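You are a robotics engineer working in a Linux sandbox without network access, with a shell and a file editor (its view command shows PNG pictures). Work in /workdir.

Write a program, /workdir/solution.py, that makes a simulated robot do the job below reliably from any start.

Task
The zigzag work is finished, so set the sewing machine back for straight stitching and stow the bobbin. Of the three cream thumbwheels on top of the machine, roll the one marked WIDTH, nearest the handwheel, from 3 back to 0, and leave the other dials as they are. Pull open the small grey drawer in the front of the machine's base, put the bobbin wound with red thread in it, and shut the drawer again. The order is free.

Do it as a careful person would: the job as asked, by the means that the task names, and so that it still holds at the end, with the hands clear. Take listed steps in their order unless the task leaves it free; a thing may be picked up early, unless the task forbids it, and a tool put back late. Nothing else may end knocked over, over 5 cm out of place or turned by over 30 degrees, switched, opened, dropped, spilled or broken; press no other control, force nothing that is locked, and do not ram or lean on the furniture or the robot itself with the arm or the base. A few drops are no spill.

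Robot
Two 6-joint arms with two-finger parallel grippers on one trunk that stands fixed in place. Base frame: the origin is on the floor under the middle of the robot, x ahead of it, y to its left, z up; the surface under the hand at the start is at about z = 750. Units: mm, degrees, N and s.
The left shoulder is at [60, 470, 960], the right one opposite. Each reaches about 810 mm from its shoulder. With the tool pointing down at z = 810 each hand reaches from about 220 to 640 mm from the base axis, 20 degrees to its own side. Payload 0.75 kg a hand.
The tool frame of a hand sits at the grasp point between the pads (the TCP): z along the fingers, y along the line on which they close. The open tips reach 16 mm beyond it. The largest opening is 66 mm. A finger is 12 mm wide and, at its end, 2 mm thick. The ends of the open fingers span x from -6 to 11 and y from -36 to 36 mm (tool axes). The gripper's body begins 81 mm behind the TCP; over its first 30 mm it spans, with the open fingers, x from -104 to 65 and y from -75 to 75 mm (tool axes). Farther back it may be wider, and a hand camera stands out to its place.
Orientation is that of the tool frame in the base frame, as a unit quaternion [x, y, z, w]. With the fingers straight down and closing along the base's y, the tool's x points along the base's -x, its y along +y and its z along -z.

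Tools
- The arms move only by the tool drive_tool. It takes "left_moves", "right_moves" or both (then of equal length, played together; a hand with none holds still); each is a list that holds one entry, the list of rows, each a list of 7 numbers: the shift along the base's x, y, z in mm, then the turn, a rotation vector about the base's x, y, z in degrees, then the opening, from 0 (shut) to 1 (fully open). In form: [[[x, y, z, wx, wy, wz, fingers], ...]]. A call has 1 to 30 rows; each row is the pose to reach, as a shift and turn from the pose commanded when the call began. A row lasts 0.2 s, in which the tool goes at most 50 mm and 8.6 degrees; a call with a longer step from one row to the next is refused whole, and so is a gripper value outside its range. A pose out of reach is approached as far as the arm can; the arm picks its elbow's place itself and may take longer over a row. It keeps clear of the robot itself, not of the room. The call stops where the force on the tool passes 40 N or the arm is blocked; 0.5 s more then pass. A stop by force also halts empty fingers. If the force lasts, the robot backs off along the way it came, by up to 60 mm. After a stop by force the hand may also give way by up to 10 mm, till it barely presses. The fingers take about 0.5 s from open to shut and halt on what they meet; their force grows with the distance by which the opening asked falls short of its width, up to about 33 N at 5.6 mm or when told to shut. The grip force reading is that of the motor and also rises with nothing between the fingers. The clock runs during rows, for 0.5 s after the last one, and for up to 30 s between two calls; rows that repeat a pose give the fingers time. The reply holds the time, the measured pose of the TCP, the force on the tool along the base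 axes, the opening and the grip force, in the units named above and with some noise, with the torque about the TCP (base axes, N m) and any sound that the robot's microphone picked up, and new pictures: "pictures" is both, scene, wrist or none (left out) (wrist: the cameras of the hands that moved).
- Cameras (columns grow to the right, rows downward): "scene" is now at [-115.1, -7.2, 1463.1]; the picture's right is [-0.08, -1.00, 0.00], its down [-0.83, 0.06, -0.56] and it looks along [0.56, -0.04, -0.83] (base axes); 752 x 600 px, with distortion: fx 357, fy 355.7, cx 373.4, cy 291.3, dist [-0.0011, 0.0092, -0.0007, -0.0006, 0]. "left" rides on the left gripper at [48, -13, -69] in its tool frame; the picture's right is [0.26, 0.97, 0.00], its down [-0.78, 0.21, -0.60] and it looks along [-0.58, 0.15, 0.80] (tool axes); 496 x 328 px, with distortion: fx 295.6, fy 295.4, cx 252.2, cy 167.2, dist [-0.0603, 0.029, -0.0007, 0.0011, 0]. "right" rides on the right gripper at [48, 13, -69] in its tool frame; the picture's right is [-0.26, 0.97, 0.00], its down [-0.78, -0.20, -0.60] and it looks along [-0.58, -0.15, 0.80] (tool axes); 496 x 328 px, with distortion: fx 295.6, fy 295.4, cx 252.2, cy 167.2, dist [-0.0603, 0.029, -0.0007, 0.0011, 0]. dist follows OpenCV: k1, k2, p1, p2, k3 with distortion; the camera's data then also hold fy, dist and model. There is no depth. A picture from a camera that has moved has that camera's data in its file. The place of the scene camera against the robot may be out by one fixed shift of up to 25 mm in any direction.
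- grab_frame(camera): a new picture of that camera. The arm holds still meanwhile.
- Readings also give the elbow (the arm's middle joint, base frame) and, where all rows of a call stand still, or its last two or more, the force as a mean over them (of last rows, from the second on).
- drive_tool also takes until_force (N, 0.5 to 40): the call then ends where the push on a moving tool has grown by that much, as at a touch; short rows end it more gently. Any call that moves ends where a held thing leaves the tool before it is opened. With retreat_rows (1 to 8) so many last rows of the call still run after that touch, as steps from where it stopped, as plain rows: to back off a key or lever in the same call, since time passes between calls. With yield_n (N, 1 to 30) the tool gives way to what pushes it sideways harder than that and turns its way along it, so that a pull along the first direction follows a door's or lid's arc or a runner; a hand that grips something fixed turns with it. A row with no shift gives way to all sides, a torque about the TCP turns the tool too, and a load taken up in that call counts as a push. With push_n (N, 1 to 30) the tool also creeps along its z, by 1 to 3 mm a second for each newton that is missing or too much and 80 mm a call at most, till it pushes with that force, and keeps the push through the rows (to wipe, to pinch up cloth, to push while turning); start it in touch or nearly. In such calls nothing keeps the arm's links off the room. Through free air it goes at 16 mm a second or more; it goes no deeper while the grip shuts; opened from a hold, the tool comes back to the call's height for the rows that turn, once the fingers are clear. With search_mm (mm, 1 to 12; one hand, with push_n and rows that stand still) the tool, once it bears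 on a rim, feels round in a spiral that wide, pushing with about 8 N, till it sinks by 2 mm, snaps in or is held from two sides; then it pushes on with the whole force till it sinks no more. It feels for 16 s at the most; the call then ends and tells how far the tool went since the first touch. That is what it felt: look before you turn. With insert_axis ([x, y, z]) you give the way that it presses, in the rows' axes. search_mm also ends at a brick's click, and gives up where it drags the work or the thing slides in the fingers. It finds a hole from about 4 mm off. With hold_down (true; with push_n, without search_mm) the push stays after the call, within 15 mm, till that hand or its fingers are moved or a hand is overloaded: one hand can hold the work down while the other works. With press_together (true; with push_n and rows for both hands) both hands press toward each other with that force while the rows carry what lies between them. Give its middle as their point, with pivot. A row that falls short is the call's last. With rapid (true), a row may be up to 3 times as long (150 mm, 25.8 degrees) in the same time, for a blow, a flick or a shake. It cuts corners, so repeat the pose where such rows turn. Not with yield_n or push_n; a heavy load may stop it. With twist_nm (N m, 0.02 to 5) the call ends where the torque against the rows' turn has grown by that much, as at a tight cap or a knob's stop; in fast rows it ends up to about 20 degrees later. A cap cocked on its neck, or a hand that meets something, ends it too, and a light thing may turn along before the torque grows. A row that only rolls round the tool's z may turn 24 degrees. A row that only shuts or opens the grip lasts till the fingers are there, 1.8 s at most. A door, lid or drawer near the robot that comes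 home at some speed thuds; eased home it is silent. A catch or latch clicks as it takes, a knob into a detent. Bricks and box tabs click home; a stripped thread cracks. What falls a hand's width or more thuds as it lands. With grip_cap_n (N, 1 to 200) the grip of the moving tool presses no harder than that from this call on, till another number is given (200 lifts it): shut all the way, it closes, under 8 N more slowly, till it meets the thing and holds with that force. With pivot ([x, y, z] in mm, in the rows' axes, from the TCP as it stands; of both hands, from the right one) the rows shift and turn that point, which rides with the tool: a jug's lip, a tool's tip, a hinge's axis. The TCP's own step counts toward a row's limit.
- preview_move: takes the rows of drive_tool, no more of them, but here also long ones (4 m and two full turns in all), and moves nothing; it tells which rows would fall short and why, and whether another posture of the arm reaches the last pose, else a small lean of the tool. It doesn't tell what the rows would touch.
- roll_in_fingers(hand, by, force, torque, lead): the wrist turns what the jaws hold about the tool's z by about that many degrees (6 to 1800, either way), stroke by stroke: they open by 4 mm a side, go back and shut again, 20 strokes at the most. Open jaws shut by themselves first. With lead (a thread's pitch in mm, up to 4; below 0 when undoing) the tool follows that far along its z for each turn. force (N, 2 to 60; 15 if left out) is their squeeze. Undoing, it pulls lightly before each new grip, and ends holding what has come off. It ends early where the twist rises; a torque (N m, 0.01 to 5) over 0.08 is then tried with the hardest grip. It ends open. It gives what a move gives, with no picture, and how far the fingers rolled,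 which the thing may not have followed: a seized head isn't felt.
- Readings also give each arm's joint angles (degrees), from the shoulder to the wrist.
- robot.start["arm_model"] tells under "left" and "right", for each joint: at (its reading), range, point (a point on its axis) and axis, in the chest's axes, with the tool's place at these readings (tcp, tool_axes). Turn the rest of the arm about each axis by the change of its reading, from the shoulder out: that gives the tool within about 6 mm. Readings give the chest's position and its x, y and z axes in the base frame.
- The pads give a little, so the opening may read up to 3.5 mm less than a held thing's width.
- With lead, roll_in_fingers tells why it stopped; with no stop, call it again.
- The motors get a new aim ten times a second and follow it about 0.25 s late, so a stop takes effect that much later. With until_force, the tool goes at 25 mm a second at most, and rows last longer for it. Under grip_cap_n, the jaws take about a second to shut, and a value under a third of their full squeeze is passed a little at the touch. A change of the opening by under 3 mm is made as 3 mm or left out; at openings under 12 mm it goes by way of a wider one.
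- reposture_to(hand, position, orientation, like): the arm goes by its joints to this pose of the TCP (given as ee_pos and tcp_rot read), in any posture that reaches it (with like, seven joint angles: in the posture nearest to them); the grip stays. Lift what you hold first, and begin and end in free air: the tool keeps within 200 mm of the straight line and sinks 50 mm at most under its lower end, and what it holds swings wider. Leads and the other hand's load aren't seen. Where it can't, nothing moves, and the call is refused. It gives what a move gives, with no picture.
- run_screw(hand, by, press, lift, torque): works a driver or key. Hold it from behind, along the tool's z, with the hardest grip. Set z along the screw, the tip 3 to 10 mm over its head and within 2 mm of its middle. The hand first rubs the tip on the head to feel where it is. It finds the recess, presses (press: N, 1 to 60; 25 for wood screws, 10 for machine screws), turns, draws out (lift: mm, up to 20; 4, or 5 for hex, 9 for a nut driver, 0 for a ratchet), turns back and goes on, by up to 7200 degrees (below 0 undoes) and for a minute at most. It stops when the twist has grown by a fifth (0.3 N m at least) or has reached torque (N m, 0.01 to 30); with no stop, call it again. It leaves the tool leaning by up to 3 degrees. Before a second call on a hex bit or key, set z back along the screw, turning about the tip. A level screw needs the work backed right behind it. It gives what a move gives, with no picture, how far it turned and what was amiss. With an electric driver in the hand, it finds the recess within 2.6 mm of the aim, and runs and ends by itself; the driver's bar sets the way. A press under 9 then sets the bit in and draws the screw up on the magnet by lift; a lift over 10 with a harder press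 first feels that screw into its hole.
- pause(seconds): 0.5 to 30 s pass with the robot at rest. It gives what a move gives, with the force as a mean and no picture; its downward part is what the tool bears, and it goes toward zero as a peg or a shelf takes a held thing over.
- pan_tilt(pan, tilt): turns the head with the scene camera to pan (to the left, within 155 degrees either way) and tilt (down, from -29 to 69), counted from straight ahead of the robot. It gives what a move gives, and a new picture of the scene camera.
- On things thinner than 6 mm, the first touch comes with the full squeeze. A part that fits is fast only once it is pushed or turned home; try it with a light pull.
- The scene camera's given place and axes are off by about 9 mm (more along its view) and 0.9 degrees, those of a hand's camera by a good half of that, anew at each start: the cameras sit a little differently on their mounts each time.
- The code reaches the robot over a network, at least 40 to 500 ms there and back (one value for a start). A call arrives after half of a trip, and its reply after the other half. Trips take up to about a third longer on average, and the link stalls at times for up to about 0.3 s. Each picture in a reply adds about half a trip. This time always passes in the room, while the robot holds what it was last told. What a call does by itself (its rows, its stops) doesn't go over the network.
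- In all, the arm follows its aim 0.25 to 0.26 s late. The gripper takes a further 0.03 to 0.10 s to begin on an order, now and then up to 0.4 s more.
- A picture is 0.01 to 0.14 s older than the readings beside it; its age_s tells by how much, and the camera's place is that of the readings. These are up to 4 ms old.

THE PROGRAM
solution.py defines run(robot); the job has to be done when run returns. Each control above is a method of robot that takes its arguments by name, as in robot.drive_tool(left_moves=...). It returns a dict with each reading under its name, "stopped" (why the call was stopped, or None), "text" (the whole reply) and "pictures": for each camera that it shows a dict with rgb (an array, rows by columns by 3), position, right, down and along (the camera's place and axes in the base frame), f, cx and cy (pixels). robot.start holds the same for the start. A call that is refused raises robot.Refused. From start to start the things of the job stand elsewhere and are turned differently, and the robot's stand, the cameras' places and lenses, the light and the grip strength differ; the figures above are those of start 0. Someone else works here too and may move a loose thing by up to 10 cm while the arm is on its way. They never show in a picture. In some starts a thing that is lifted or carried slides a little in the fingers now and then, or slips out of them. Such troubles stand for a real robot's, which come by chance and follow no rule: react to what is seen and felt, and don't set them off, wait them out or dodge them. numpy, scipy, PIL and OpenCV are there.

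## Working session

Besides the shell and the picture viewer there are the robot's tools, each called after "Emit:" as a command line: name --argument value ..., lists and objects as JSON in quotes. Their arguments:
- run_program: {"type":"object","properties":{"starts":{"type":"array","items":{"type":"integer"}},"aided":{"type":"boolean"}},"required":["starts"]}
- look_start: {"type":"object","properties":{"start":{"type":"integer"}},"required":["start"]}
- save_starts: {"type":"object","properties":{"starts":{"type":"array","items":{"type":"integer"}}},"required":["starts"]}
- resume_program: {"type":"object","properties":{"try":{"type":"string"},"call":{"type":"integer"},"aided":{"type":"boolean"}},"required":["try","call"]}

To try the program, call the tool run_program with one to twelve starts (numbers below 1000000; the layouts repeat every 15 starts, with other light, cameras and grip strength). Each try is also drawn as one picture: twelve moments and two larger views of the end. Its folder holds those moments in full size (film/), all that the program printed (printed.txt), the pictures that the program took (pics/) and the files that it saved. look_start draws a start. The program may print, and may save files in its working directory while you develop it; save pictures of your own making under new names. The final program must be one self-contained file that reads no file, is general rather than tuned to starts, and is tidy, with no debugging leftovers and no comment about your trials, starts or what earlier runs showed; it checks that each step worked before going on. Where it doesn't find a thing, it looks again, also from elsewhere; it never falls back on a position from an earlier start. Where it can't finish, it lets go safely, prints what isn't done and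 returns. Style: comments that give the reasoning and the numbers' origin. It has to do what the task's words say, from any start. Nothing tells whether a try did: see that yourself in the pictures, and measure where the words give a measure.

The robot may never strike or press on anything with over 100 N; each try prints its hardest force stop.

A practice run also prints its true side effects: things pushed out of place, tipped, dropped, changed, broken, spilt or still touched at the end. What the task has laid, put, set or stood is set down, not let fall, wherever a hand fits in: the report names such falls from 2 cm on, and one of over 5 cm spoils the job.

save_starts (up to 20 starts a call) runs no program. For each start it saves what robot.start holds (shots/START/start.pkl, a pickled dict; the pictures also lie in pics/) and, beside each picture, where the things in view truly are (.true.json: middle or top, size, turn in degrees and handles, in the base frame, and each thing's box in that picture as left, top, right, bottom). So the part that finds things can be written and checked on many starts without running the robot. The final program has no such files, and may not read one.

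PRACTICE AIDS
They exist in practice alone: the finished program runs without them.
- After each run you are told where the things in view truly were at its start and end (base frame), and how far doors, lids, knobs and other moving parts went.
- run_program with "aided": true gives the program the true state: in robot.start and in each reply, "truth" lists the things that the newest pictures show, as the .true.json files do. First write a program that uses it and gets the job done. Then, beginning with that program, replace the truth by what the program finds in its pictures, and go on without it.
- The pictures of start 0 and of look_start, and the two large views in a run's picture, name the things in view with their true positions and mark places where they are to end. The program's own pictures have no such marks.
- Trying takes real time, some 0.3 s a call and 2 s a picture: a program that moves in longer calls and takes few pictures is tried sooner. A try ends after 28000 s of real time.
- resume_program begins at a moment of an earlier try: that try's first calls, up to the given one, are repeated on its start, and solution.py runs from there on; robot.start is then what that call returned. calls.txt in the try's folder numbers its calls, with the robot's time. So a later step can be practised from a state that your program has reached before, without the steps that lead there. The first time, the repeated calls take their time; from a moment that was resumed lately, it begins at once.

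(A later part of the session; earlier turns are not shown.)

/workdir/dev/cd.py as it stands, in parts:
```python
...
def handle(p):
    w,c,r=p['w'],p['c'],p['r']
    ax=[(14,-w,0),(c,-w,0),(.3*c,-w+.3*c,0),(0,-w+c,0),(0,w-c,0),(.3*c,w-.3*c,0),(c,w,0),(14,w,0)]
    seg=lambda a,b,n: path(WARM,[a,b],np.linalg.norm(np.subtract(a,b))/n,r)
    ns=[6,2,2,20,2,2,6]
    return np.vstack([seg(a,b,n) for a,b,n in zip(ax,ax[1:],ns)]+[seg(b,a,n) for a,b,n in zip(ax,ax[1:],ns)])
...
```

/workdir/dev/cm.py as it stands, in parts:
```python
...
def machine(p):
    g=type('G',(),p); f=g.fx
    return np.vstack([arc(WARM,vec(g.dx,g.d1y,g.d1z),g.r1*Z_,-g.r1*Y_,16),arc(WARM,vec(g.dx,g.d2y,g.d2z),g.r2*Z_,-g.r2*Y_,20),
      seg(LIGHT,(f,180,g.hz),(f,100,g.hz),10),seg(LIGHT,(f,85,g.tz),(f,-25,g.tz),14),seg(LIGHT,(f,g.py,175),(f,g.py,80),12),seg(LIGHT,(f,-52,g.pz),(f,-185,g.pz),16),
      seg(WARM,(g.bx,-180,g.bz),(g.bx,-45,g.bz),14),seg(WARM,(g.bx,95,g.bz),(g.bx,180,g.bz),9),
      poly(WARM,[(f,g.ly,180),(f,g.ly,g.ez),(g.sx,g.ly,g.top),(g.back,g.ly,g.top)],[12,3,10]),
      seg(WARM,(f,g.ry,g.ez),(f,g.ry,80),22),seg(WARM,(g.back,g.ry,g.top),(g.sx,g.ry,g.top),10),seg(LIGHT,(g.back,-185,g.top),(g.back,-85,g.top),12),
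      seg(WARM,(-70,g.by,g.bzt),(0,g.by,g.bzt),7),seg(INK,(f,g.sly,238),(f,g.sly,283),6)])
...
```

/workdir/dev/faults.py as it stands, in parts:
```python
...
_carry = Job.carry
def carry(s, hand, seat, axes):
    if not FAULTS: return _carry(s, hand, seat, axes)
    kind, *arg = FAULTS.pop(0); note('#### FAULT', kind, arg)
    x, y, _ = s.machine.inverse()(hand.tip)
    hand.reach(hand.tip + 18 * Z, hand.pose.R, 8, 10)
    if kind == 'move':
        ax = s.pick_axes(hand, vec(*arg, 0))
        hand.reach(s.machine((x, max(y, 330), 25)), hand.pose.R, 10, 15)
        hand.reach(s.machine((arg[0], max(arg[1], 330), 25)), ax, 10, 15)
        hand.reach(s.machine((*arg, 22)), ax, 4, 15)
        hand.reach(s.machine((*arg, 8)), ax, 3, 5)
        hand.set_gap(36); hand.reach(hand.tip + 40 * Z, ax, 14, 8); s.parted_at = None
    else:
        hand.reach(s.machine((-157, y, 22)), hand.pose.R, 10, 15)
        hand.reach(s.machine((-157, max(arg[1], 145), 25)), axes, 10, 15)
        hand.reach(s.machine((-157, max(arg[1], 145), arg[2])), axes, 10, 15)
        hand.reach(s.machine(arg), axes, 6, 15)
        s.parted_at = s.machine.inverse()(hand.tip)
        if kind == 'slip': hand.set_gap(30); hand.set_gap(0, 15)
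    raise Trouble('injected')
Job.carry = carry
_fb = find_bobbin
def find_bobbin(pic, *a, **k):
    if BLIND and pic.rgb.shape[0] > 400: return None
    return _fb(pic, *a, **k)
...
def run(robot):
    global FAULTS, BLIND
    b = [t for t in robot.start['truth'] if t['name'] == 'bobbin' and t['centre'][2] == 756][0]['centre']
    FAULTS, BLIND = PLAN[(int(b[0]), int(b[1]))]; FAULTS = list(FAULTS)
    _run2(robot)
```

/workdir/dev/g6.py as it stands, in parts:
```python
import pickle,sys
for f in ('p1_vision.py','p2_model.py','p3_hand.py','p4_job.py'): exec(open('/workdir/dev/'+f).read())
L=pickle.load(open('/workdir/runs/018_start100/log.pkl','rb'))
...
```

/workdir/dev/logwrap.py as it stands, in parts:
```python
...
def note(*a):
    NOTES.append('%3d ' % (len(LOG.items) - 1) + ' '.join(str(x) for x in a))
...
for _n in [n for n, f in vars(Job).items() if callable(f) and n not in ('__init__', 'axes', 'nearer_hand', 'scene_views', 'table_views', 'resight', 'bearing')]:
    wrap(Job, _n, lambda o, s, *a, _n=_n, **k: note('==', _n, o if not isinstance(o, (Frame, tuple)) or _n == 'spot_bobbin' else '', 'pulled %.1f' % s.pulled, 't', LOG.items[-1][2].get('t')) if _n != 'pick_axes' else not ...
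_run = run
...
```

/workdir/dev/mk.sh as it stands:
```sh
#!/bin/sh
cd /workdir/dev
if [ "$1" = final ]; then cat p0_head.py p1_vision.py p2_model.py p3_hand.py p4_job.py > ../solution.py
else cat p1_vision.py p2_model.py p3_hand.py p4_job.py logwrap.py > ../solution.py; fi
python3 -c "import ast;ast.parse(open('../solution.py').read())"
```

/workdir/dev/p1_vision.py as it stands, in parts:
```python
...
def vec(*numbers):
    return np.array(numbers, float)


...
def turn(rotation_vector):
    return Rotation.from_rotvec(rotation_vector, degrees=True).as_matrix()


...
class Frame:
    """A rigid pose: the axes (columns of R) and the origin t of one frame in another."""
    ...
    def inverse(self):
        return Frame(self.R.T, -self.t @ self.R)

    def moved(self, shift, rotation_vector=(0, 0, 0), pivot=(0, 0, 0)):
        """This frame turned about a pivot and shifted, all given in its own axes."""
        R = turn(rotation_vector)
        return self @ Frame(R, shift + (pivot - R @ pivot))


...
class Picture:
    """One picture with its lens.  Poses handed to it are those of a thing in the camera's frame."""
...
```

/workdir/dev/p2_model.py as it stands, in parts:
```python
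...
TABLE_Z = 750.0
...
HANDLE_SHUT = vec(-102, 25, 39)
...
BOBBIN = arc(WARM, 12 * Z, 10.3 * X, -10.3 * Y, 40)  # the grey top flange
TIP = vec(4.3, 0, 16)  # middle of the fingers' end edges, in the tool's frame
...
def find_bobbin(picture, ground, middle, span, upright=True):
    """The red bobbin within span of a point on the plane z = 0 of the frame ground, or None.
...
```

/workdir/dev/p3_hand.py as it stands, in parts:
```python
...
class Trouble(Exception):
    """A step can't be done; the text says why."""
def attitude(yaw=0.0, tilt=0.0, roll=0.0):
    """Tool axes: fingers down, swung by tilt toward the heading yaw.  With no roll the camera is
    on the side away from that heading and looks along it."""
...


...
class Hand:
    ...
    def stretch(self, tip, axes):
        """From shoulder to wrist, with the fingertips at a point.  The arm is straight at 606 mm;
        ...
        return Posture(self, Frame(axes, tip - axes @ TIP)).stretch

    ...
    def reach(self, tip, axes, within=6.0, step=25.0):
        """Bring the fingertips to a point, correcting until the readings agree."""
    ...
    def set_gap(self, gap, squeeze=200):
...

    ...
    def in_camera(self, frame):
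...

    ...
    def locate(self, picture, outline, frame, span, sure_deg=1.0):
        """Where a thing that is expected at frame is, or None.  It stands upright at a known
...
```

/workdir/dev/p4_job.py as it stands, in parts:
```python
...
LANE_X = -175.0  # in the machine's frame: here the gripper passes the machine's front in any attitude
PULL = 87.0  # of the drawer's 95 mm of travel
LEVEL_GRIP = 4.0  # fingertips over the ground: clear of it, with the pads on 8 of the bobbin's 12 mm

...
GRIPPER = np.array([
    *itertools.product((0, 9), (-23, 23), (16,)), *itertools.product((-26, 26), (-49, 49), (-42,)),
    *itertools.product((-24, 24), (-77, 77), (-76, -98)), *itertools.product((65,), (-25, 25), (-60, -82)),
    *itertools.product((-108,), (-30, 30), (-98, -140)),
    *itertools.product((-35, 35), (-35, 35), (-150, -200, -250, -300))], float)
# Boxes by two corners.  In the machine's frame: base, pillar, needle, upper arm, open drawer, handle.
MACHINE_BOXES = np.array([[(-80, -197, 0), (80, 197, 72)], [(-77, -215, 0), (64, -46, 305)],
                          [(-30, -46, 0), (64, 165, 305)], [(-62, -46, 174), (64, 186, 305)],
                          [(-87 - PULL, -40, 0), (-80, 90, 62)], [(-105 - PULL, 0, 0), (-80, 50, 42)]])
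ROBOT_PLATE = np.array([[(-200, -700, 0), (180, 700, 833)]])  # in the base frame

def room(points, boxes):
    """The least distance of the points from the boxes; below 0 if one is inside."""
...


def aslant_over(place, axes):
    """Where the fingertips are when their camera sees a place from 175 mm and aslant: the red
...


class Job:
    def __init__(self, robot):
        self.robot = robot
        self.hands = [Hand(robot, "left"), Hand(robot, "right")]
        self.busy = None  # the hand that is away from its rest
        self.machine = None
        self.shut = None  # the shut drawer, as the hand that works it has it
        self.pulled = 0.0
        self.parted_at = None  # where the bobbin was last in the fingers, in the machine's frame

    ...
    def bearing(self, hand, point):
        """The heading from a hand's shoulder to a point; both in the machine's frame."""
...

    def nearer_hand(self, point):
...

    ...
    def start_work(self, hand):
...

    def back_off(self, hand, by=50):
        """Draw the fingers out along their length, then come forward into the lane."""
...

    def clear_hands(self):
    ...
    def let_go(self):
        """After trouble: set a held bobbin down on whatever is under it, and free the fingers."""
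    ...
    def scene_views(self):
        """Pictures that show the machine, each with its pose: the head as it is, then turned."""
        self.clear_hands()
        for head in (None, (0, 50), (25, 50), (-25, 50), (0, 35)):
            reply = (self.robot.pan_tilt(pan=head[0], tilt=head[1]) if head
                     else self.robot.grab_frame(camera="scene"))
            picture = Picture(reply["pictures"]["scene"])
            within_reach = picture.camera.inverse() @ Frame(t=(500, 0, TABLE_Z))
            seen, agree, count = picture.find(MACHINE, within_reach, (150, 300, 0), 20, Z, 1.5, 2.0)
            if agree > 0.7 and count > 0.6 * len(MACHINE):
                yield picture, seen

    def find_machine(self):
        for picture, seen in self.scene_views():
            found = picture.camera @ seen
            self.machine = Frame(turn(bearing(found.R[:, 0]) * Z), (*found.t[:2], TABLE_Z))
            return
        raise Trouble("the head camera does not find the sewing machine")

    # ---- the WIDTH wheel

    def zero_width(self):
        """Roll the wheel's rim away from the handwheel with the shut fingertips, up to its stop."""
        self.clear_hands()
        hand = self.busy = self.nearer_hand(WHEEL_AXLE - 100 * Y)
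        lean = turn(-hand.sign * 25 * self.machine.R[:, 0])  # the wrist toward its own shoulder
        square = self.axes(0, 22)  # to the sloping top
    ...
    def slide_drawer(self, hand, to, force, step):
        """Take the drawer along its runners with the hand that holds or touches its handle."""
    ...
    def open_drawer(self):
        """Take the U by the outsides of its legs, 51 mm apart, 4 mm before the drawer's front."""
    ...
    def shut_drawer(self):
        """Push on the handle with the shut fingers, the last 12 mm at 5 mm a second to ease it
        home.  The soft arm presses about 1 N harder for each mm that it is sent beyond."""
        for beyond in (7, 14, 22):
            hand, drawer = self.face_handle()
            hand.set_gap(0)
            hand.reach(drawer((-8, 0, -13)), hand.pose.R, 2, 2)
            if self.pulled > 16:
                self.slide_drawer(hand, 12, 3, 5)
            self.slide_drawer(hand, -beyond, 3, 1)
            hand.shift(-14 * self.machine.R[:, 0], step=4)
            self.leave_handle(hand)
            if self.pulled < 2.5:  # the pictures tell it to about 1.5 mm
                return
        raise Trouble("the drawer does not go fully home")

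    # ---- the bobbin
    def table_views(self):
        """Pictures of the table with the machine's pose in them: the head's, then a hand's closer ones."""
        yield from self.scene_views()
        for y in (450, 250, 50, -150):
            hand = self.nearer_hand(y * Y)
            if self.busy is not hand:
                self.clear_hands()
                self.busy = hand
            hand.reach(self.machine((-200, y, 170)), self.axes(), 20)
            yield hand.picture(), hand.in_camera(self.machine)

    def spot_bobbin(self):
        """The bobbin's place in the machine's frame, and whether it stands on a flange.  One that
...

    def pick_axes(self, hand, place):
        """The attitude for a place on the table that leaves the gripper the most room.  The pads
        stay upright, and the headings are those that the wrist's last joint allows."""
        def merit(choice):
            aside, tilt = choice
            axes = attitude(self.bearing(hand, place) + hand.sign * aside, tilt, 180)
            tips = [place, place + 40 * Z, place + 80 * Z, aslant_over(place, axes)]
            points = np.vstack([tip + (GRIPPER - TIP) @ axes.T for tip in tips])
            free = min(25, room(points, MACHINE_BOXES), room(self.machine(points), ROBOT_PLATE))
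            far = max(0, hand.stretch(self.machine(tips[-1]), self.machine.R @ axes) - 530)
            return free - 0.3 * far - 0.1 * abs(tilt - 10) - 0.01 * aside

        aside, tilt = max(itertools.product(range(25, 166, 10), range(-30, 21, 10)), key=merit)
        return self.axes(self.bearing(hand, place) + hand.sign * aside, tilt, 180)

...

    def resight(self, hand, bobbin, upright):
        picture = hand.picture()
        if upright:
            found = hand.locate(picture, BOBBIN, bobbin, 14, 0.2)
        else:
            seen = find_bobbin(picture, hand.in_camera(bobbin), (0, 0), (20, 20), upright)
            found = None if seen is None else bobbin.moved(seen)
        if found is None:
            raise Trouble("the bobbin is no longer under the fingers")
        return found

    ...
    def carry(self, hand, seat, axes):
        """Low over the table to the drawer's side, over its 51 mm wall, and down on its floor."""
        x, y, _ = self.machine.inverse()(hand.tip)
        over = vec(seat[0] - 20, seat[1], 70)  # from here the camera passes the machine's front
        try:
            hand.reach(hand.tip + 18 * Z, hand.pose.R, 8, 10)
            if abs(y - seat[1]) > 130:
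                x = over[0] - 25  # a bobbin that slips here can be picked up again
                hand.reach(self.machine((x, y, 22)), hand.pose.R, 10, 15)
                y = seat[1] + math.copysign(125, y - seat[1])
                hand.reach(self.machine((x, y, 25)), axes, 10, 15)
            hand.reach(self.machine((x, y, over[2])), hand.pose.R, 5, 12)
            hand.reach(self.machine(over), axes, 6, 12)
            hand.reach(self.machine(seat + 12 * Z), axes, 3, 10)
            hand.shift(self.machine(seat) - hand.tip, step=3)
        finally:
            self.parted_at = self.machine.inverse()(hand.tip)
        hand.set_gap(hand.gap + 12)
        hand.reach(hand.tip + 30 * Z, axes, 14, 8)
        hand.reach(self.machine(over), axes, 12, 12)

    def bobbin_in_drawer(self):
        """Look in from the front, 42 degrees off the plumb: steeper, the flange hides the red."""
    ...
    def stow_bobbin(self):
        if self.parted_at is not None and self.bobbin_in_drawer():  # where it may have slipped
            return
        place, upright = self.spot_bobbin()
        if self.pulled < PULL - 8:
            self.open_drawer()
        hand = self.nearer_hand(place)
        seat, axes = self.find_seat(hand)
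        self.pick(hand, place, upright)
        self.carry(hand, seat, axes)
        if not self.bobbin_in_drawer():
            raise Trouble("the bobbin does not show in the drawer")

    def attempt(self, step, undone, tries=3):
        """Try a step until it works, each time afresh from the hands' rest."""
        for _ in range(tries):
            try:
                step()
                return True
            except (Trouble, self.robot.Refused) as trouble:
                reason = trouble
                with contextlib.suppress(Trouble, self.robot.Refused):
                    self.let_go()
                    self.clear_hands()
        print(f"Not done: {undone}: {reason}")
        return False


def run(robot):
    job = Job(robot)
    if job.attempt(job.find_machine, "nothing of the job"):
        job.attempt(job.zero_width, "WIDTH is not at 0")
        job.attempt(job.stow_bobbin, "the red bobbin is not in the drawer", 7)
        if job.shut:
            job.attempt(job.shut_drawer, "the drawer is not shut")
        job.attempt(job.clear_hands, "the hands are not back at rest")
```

```bash
cd /workdir/dev && python3 - <<'E'
s=open('p4_job.py').read()
def rep(a,b):
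    global s
    assert s.count(a)==1,(s.count(a),a); s=s.replace(a,b)
rep('''LEVEL_GRIP = 4.0''','''AJAR = 2.5  # the pictures tell how far out the drawer is to about 1.5 mm
FETCH = 130 * Y  # from beside the drawer to past the machine's end
LEVEL_GRIP = 4.0''')
rep('''# Boxes by two corners.  In the machine's frame: base, pillar, needle, upper arm, open drawer, handle.
MACHINE_BOXES = np.array([[(-80, -197, 0), (80, 197, 72)], [(-77, -215, 0), (64, -46, 305)],
                          [(-30, -46, 0), (64, 165, 305)], [(-62, -46, 174), (64, 186, 305)],
                          [(-87 - PULL, -40, 0), (-80, 90, 62)], [(-105 - PULL, 0, 0), (-80, 50, 42)]])
''','''# Boxes by two corners: the machine's base, pillar, needle and upper arm; the drawer and its handle.
MACHINE_BOXES = np.array([[(-80, -197, 0), (80, 197, 72)], [(-77, -215, 0), (64, -46, 305)],
                          [(-30, -46, 0), (64, 165, 305)], [(-62, -46, 174), (64, 186, 305)]])
DRAWER_BOXES = np.array([[(15, -65, -39), (140, 65, 23)], [(-3, -25, -39), (15, 25, 3)]])
''')
rep('''        self.machine = None
''','''        self.machine = Frame()  # as the hand that looked last has it
        self.machine_from_head = Frame()
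''')
rep('''        """Pictures that show the machine, each with its pose: the head as it is, then turned."""
        self.clear_hands()
        for head in (None, (0, 50), (25, 50), (-25, 50), (0, 35)):
            reply = (self.robot.pan_tilt(pan=head[0], tilt=head[1]) if head
                     else self.robot.grab_frame(camera="scene"))
            picture = Picture(reply["pictures"]["scene"])
''','''        """Pictures that show the machine, each with its pose: straight ahead, then turned."""
        self.clear_hands()
        for pan, tilt in ((0, 50), (25, 50), (-25, 50), (0, 35), (10, 60)):
            picture = Picture(self.robot.pan_tilt(pan=pan, tilt=tilt)["pictures"]["scene"])
''')
rep('''    def find_machine(self):
        for picture, seen in self.scene_views():
            found = picture.camera @ seen
            self.machine = Frame(turn(bearing(found.R[:, 0]) * Z), (*found.t[:2], TABLE_Z))
            return
''','''    def find_machine(self):
        """Find the machine and tell whether it has shifted; the head's pictures repeat to 2 mm.
        It stands loose, so what the hands have measured on it has to go along with a shift."""
        for picture, seen in self.scene_views():
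            found = picture.camera @ seen
            found = Frame(turn(bearing(found.R[:, 0]) * Z), (*found.t[:2], TABLE_Z))
            if np.linalg.norm(found(HANDLE_SHUT) - self.machine_from_head(HANDLE_SHUT)) < 4:
                return False
            shift = found @ self.machine_from_head.inverse()
            self.machine_from_head, self.machine = found, shift @ self.machine
            if self.shut:
                self.shut = shift @ self.shut
            return True
''')
rep('''the last 12 mm at 5 mm a second to ease it''','''the last 12 mm at 2.5 mm a second to ease it''')
rep('''self.slide_drawer(hand, -beyond, 3, 1)''','''self.slide_drawer(hand, -beyond, 3, 0.5)''')
rep('''            if self.pulled < 2.5:  # the pictures tell it to about 1.5 mm
                return
        raise Trouble("the drawer does not go fully home")
''','''            if self.pulled < AJAR:
                return
        raise Trouble("the drawer does not go fully home")

    def finish(self):
        """The drawer is judged by where its handle was at first, which holds if the machine stayed."""
        self.shut_drawer()
        if self.find_machine():
            raise Trouble("the machine has shifted, so the drawer may be ajar")
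''')
rep('''        yield from self.scene_views()
        for y in (450''','''        yield from self.scene_views()
        if self.pulled > AJAR:  # a bobbin fits under the open drawer
            self.shut_drawer()
            yield from self.scene_views()
        for y in (450''')
a=s.index('    def pick_axes'); b=s.index('    def resight')
s=s[:a]+'''    def pick_axes(self, hand, place, cramped=False):
        """The attitude for a place on the table that leaves the gripper the most room, and that
        room.  The pads stay upright, and the headings are those that the wrist's last joint allows.
        For a cramped place the drawer is shut, the tool may lean further, and it has to fetch the
        bobbin out; otherwise the drawer is open and there has to be room for the look aslant."""
        boxes = np.vstack([MACHINE_BOXES, DRAWER_BOXES + HANDLE_SHUT - (0 if cramped else PULL) * X])
        choices = []
        for aside, tilt in itertools.product(range(25, 166, 10), range(-40, 31, 10) if cramped else range(-20, 21, 10)):
            axes = attitude(self.bearing(hand, place) + hand.sign * aside, tilt, 180)
            tips = [place + LEVEL_GRIP * Z, place - 50 * axes[:, 2]]
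            if cramped:
                tips += [place + 18 * Z + share * FETCH for share in np.linspace(0, 1, 6)]
            else:
                tips += [place + 40 * Z, place + 80 * Z, aslant_over(place, axes)]
            points = np.vstack([tip + (GRIPPER - TIP) @ axes.T for tip in tips])
            free = min(25, room(points, boxes), room(self.machine(points), ROBOT_PLATE))
            far = max(0, hand.stretch(self.machine(tips[-1]), self.machine.R @ axes) - 530)
            choices.append((free - 0.3 * far - 0.1 * abs(tilt - 10) - 0.01 * aside, self.machine.R @ axes, free))
        return max(choices, key=lambda choice: choice[0])[1:]

    def come_over(self, hand, tip, axes):
        """Turn the tool in the lane, then go in to a place over the table."""
        x, y, _ = self.machine.inverse()(tip)
        self.back_off(hand, 0)
        hand.reach(self.machine((min(x, LANE_X), y, 130)), axes, 20)
        hand.reach(tip, axes, 10)

    def pick(self, hand, place, upright):
        """Make sure by its red that the bobbin is still about there, as someone may move it; take it."""
        axes, _ = self.pick_axes(hand, place)
        self.come_over(hand, aslant_over(self.machine(place), axes), axes)
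        seen = find_bobbin(hand.picture(), hand.in_camera(self.machine), place, (45, 45), upright)
        if seen is None:
            raise Trouble("the bobbin is no longer where it was seen")
        if np.linalg.norm(seen - place) > 20 and self.pick_axes(hand, seen)[1] < ROOMY:
            raise Trouble("the bobbin has been moved close to the machine")
        self.grip_bobbin(hand, seen, upright, axes)

    def fetch_out(self, hand, place, upright):
        """Move a bobbin that lies close to the drawer or the machine to where there is room."""
        if self.pulled > AJAR:
            self.shut_drawer()
        axes, free = self.pick_axes(hand, place, cramped=True)
        if free < 3:
            raise Trouble("there is no room for the gripper where the bobbin lies")
        self.start_work(hand)
        self.come_over(hand, self.machine(place) - 50 * axes[:, 2], axes)
        self.grip_bobbin(hand, place, upright, axes)
        goal = self.parted_at = self.machine.inverse()(hand.tip) + FETCH
        hand.reach(hand.tip + 14 * Z, axes, 8, 10)
        hand.reach(self.machine(goal + 14 * Z), axes, 6, 12)
        self.set_down(hand, goal + Z, axes)

    def grip_bobbin(self, hand, place, upright, axes):
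        """Go down on the bobbin by sight, along the fingers, and grip it."""
        bobbin = self.machine.moved(place)
        hand.set_gap(44)
        for back, within in ((46, 6), (20, 4), (5, 3)):
            hand.reach(bobbin(LEVEL_GRIP * Z) - back * axes[:, 2], axes, within, 10)
            bobbin = self.resight(hand, bobbin, upright)
        self.machine.t[2] = bobbin.t[2]  # the table's height in this hand's readings
        hand.reach(bobbin(LEVEL_GRIP * Z), axes, 2.5, 4)
        hand.set_gap(0, 15)
        if hand.gap < 6:
            raise Trouble("the fingers have missed the bobbin")

    def set_down(self, hand, seat, axes):
        """Lower the fingertips to a place in the machine's frame, open them and draw them out."""
        hand.shift(self.machine(seat) - hand.tip, step=3)
        hand.set_gap(hand.gap + 12)
        hand.reach(hand.tip + 30 * Z, axes, 14, 8)

'''+s[b:]
rep('found = hand.locate(picture, BOBBIN, bobbin, 14, 0.2)','found = hand.locate(picture, BOBBIN, bobbin, 20, 0.2)')
rep('''            hand.shift(self.machine(seat) - hand.tip, step=3)
        finally:
            self.parted_at = self.machine.inverse()(hand.tip)
        hand.set_gap(hand.gap + 12)
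        hand.reach(hand.tip + 30 * Z, axes, 14, 8)
''','''            self.set_down(hand, seat, axes)
        finally:
            self.parted_at = self.machine.inverse()(hand.tip)
''')
rep('''        if self.parted_at is not None and self.bobbin_in_drawer():  # where it may have slipped
            return
        place, upright = self.spot_bobbin()
        if self.pulled < PULL - 8:
            self.open_drawer()
        hand = self.nearer_hand(place)
''','''        if self.parted_at is not None and self.pulled > PULL - 8 and self.bobbin_in_drawer():
            return  # it has slipped into the drawer
        place, upright = self.spot_bobbin()
        for _ in range(2):
            if self.pick_axes(self.nearer_hand(place), place)[1] < ROOMY:
                self.fetch_out(self.nearer_hand(place), place, upright)
                place, upright = self.spot_bobbin()
        if self.pulled < PULL - 8:
            self.open_drawer()
        hand = self.nearer_hand(place)
''')
rep('''LEVEL_GRIP = 4.0''','''ROOMY = 12.0  # mm round the gripper: twice what its true place is off by
LEVEL_GRIP = 4.0''')
rep('''                    self.let_go()
                    self.clear_hands()
''','''                    self.let_go()
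                    self.find_machine()
''')
rep('job.attempt(job.shut_drawer,','job.attempt(job.finish,')
open('p4_job.py','w').write(s)
E
cat > g7.py <<'E'
import pickle,sys
for f in ('p1_vision.py','p2_model.py','p3_hand.py','p4_job.py'): exec(open('/workdir/dev/'+f).read())
L=pickle.load(open('/workdir/runs/018_start100/log.pkl','rb'))
class R: start=L[0][2]
job=Job(R())
for org in ((450,0),(500,0),(500,-100)):
    job.machine=Frame(t=(*org,750)); print(org)
    ys=(-70,25,80,105,125,150,180,210,222,235,260,276,320,400,490)
    print('     '+''.join('%12d'%y for y in ys))
    for x in (60,-30,-65,-92,-105,-120,-140,-170,-200,-230):
        row=''
        for y in ys:
            pl=vec(x,y,0)
            if room(pl[None]+5*Z,MACHINE_BOXES[:1])<10: row+='           .'; continue
            h=job.nearer_hand(pl); A,f=job.pick_axes(h,pl); c=' '
            if f<ROOMY: A,f=job.pick_axes(h,pl,True); c='c' if f>=3 else 'X'
            row+=' %s%2d/%3d/%-3d'%(c,max(f,-9),bearing(A[:,0]),round(math.degrees(math.asin(A[2,0]))))
        print('%5d'%x+row)
E
python3 g7.py
```

```text
(450, 0)
              -70          25          80         105         125         150         180         210         222         235         260         276         320         400         490
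   60           .           .           .           .           .           .           . c 8/ 84/-40 c20/ 86/-40 c25/ 67/-40  18/139/-20  25/121/0    25/  6/10   25/ 16/10   25/ 27/10 
  -30           .           .           .           .           .           .           . c 9/ 89/-40 c21/ 90/-40 c25/ 71/-40  12/ 34/-20  25/ 36/-20  25/  2/10   25/ 13/10   25/ 28/10 
  -65           .           .           .           .           .           .           . c10/ 96/-40 c20/ 87/-40 c25/ 69/-40  20/ 42/-20  24/ 64/0    25/  0/10   25/ 12/10   25/ 28/10 
  -92 X-8/ 18/30  X-5/-11/20  c 3/ -7/20  X 2/ -5/20  c 5/ -4/20  c 6/ -2/20  c 6/ -9/10  c23/123/-40 c25/105/-40  13/126/-20  25/ 69/-10  25/ 11/20   25/ -1/10   25/ 11/10   25/ 28/10 
 -105 X-6/ 19/30  X-3/-12/10  c 7/-18/20  c16/ -7/20  c18/ -5/20  c18/ -3/20  c20/  0/20  c19/  2/20  c25/103/-40  17/ 75/-20  25/ 68/-10  24/ 10/10   25/ -2/10   25/ 11/10   25/ 29/10 
 -120 X 2/ 20/20  c 8/ -3/10  c15/-10/10  c17/ -8/10  c17/ -6/10  c17/ -4/10  c17/-22/10   13/101/-20  18/ 92/-20  24/ 83/-20  25/ 87/0    25/ 29/10   25/ 35/10   25/ 30/10   25/ 29/10 
 -140 c10/ 33/10  c15/-35/10  c14/-32/10  c13/-30/10  c14/ 50/10  c18/ 42/10   13/ 55/20   23/108/-20  25/100/-20  25/101/-10  25/ 54/10   25/ 57/10   25/ 54/10   25/ 49/10   25/ 49/10 
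 -170  16/-93/-20 c25/-38/0   c25/-35/0    13/ 96/-20  20/107/0    25/ 89/0    25/ 92/0    25/ 95/0    25/ 46/0    25/108/10   25/ -8/0    25/-16/0    25/ -9/0    25/ 97/10   25/100/10 
 -200 c25/  9/0   c25/-11/0   c25/ -9/0   c25/ -7/0   c25/-16/0    23/ 25/-10  25/-11/0    25/ -8/0    25/ -7/0    25/-16/0    25/-12/0    25/-10/0    25/-13/0    25/  4/0    25/ 31/-10
 -230  14/ -6/-10 c25/ -5/-20 c25/ -2/-20 c25/ -1/-20  12/  9/-10  18/  1/-10  16/  3/-10  18/-13/-20  23/  7/-20  23/  9/-20  25/  2/-20  25/ -5/-20  25/  1/-20  25/  1/-20 c25/162/30 
(500, 0)
              -70          25          80         105         125         150         180         210         222         235         260         276         320         400         490
   60           .           .           .           .           .           .           . c 9/ 87/-40 c21/ 88/-40 c25/ 79/-40  17/132/-20  25/133/-10  25/118/10   25/ 37/10   25/ 37/10 
  -30           .           .           .           .           .           .           . c 8/ 92/-40 c20/ 93/-40 c25/ 75/-40 c25/ 37/-30  25/ 29/-20  25/  4/10   25/ 15/10   25/ 27/10 
  -65           .           .           .           .           .           .           . c 9/ 90/-40 c22/ 91/-40 c25/ 72/-40  22/ 45/-20  24/ 57/0    25/  3/10   25/ 14/10   25/ 28/10 
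  -92 X-8/ 23/30  X-4/ 13/20  X 1/ -3/20  c 3/-11/30  c 7/  0/30  c 6/  2/20  c 7/ -4/20  c24/128/-40 c25/ 99/-40  13/ 70/-20  25/ 53/-20  24/ 15/20   25/  1/10   25/ 13/10   25/ 28/10 
 -105 X-6/ 25/30  X-2/ -8/10  c 9/-24/30  c16/-12/30  c18/  0/20  c20/  1/20  c19/ -5/20  c24/-12/20   13/ 88/-20  20/ 79/-20  25/ 82/0    25/ 14/10   25/  0/10   25/ 13/10   25/ 28/10 
 -120 X 1/ 26/30  c10/  0/10  c21/-25/30  c25/ -3/20  c25/ -2/20  c25/  0/20  c25/ -7/20  c25/-14/20   19/ 97/-20  25/ 88/-20  25/ 21/20   25/ 13/10   25/  0/10   25/ 12/10   25/ 28/10 
 -140 c23/ 18/20  c25/-11/20  c25/-27/20  c25/-25/20  c25/-24/20   12/118/-20  14/ 60/20   23/114/-20  24/ 45/20   25/ 36/20   25/ 19/10   25/ 12/10   25/ -1/10   25/ 11/10   25/ 28/10 
 -170  21/-109/-20 c25/-33/10  c25/-30/10   15/111/-10  25/113/0    25/ 85/0    25/ 67/10   25/ 51/10   25/ 42/10   25/ 33/10   25/ 37/10   25/ 29/10   25/ 35/10   25/ 30/10   25/ 29/10 
 -200  24/-105/-10 c25/-36/0   c25/ 56/10   18/108/-20  25/109/-10  25/101/10   25/ 64/10   25/ 57/10   25/ 59/10   25/ 60/10   25/ 63/10   25/ 56/10   25/ 62/10   25/ 58/10   25/ 59/10 
 -230  25/-52/-10 c25/-29/0    13/ 73/-20  20/ 64/-10  25/ 56/-10  25/-11/0    25/-29/0    25/-26/0    25/-24/0    25/-23/0    25/-20/0    25/-17/0    25/-10/0    25/  6/0    25/120/10 
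(500, -100)
              -70          25          80         105         125         150         180         210         222         235         260         276         320         400         490
   60           .           .           .           .           .           .           . c 9/ 89/-40 c21/ 90/-40 c25/ 81/-40  18/133/-20  25/134/-10  25/138/10   25/ 76/10   25/ 45/10 
  -30           .           .           .           .           .           .           . c 8/ 93/-40 c19/ 94/-40 c25/ 65/-40 c25/ 37/-30  23/ 89/-20  25/ -6/10   25/  2/10   25/ 13/10 
  -65           .           .           .           .           .           .           . c10/ 91/-40 c22/ 92/-40 c25/ 73/-40  22/ 45/-20  24/ 56/0    25/ -8/10   25/  0/10   25/ 12/10 
  -92 X-6/-14/30  X-7/ 23/30  X-9/ 27/30  c 3/ -8/20  c 6/  3/30  c 5/  4/20  c 8/ -3/20  c15/-20/10  c25/ 99/-40  13/ 71/-20  25/ 53/-20  25/ 14/20   25/-10/10   25/ -1/10   25/ 12/10 
 -105 X-5/ -3/20  X-6/ 24/30  c 3/ 28/30  c16/ -9/20  c17/ -8/20  c18/  3/20  c19/ -4/20  c24/-22/20   13/ 88/-20  20/ 79/-20  25/ 82/0    25/ 13/10   25/-11/10   25/ -1/10   25/ 11/10 
 -120 c 9/ -1/20  c 4/ 15/30  c10/ 29/30  c25/  0/20  c25/  0/20  c25/  2/20  c25/ -5/20  c25/-23/20   19/ 97/-20  25/ 88/-20  25/ 20/20   25/ 12/10   25/-13/10   25/ -2/10   25/ 10/10 
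 -140 c25/ 10/20  c23/ 17/20  c23/ 31/20  c25/-32/20  c25/-31/20  c25/-29/20   12/ 62/20   20/ 44/20   24/ 45/20   25/ 36/20   25/ 19/10   25/-19/10   25/-14/10   25/ -4/10   25/ 10/10 
 -170  21/-116/-20 c25/-99/-20 c25/-105/-40  17/105/-20  25/106/-10  25/ 87/0    25/ 69/10   25/ 51/10   25/ 42/10   25/ 33/10   25/ 36/10   25/ 37/10   25/ 32/10   25/ 32/10   25/ 28/10 
 -200  25/-113/-10 c25/-76/-20 c25/-103/-30  16/102/-20  25/103/-10  25/104/10   25/ 56/10   25/ 58/10   25/ 59/10   25/ 60/10   25/ 62/10   25/ 64/10   25/ 58/10   25/ 59/10   25/ 56/10 
 -230  23/-59/-10 c25/-62/-20 c25/-70/-40  19/ 59/-20  25/ 50/-10  25/ -8/0    24/-36/0    25/-34/0    25/-33/0    25/-32/0    25/-30/0    25/-29/0    25/-24/0    25/-14/0    25/  4/0  
```

```bash
cd /workdir/dev && python3 - <<'E'
s=open('faults.py').read()
s=s.replace("ax = s.pick_axes(hand, vec(*arg, 0))","ax, fr = s.pick_axes(hand, vec(*arg, 0))\n        if fr < ROOMY: ax, fr = s.pick_axes(hand, vec(*arg, 0), True)")
s=s.replace("    if not FAULTS: return _carry(s, hand, seat, axes)\n","""    if not FAULTS:
        _carry(s, hand, seat, axes)
        return
""")
s=s.replace("_fb = find_bobbin","""_fin = Job.finish
def fin(s):
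    if OPT.get('shift'):
        d = Frame(t=OPT.pop('shift')); note('#### FAKE SHIFT')
        s.shut, s.machine, s.machine_from_head = d @ s.shut, d @ s.machine, d @ s.machine_from_head
    _fin(s)
Job.finish = fin
_spot = Job.spot_bobbin
def spot(s):
    JOB[:] = [s]
    p, u = _spot(s)
    if OPT.get('nudge'): p = p + vec(*OPT['nudge'].pop(0), 0); note('#### FAKE NUDGE', p)
    return p, u
Job.spot_bobbin = spot
JOB = []
_fb = find_bobbin""")
s=s.replace("    if BLIND and pic.rgb.shape[0] > 400: return None","    if pic.rgb.shape[0] > 400 and (OPT.get('blind') or OPT.get('under') and JOB[0].pulled > 5): return None")
s=s.replace("global FAULTS, BLIND","global FAULTS, OPT").replace("FAULTS, BLIND = PLAN","FAULTS, OPT = PLAN").replace("FAULTS = list(FAULTS)","FAULTS = list(FAULTS); import copy; OPT = copy.deepcopy(OPT)")
open('faults.py','w').write(s)
s=open('logwrap.py').read()
s=s.replace("note('== pick_axes', o[:, 0], o[:, 2])","note('== pick_axes', a[1], k, round(bearing(o[0][:, 0])), round(math.degrees(math.asin(o[0][2, 0]))), 'room %.0f' % o[1])")
open('logwrap.py','w').write(s)
E
cat > plan.py <<'E'
PLAN = {(399,322): ([('move',-40,216),('move',-102,140)], {}),
        (435,315): ([('slip',-157,145,70),('slip',-150,115,70)], {'shift':(-12,4,0)}),
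        (455,368): ([('slip',-157,145,30)], {'under':1,'nudge':[(10,90),(-30,25)]}),
        (453,279): ([('slip',-150,100,72),('hold',-132,0,70)], {}),
        (391,367): ([], {}), (468,368): ([], {}), (469,392): ([], {})}
E
./mk.sh; cat plan.py faults.py >> ../solution.py; python3 -c "import ast;ast.parse(open('../solution.py').read())"
```

```text
(no output)
```

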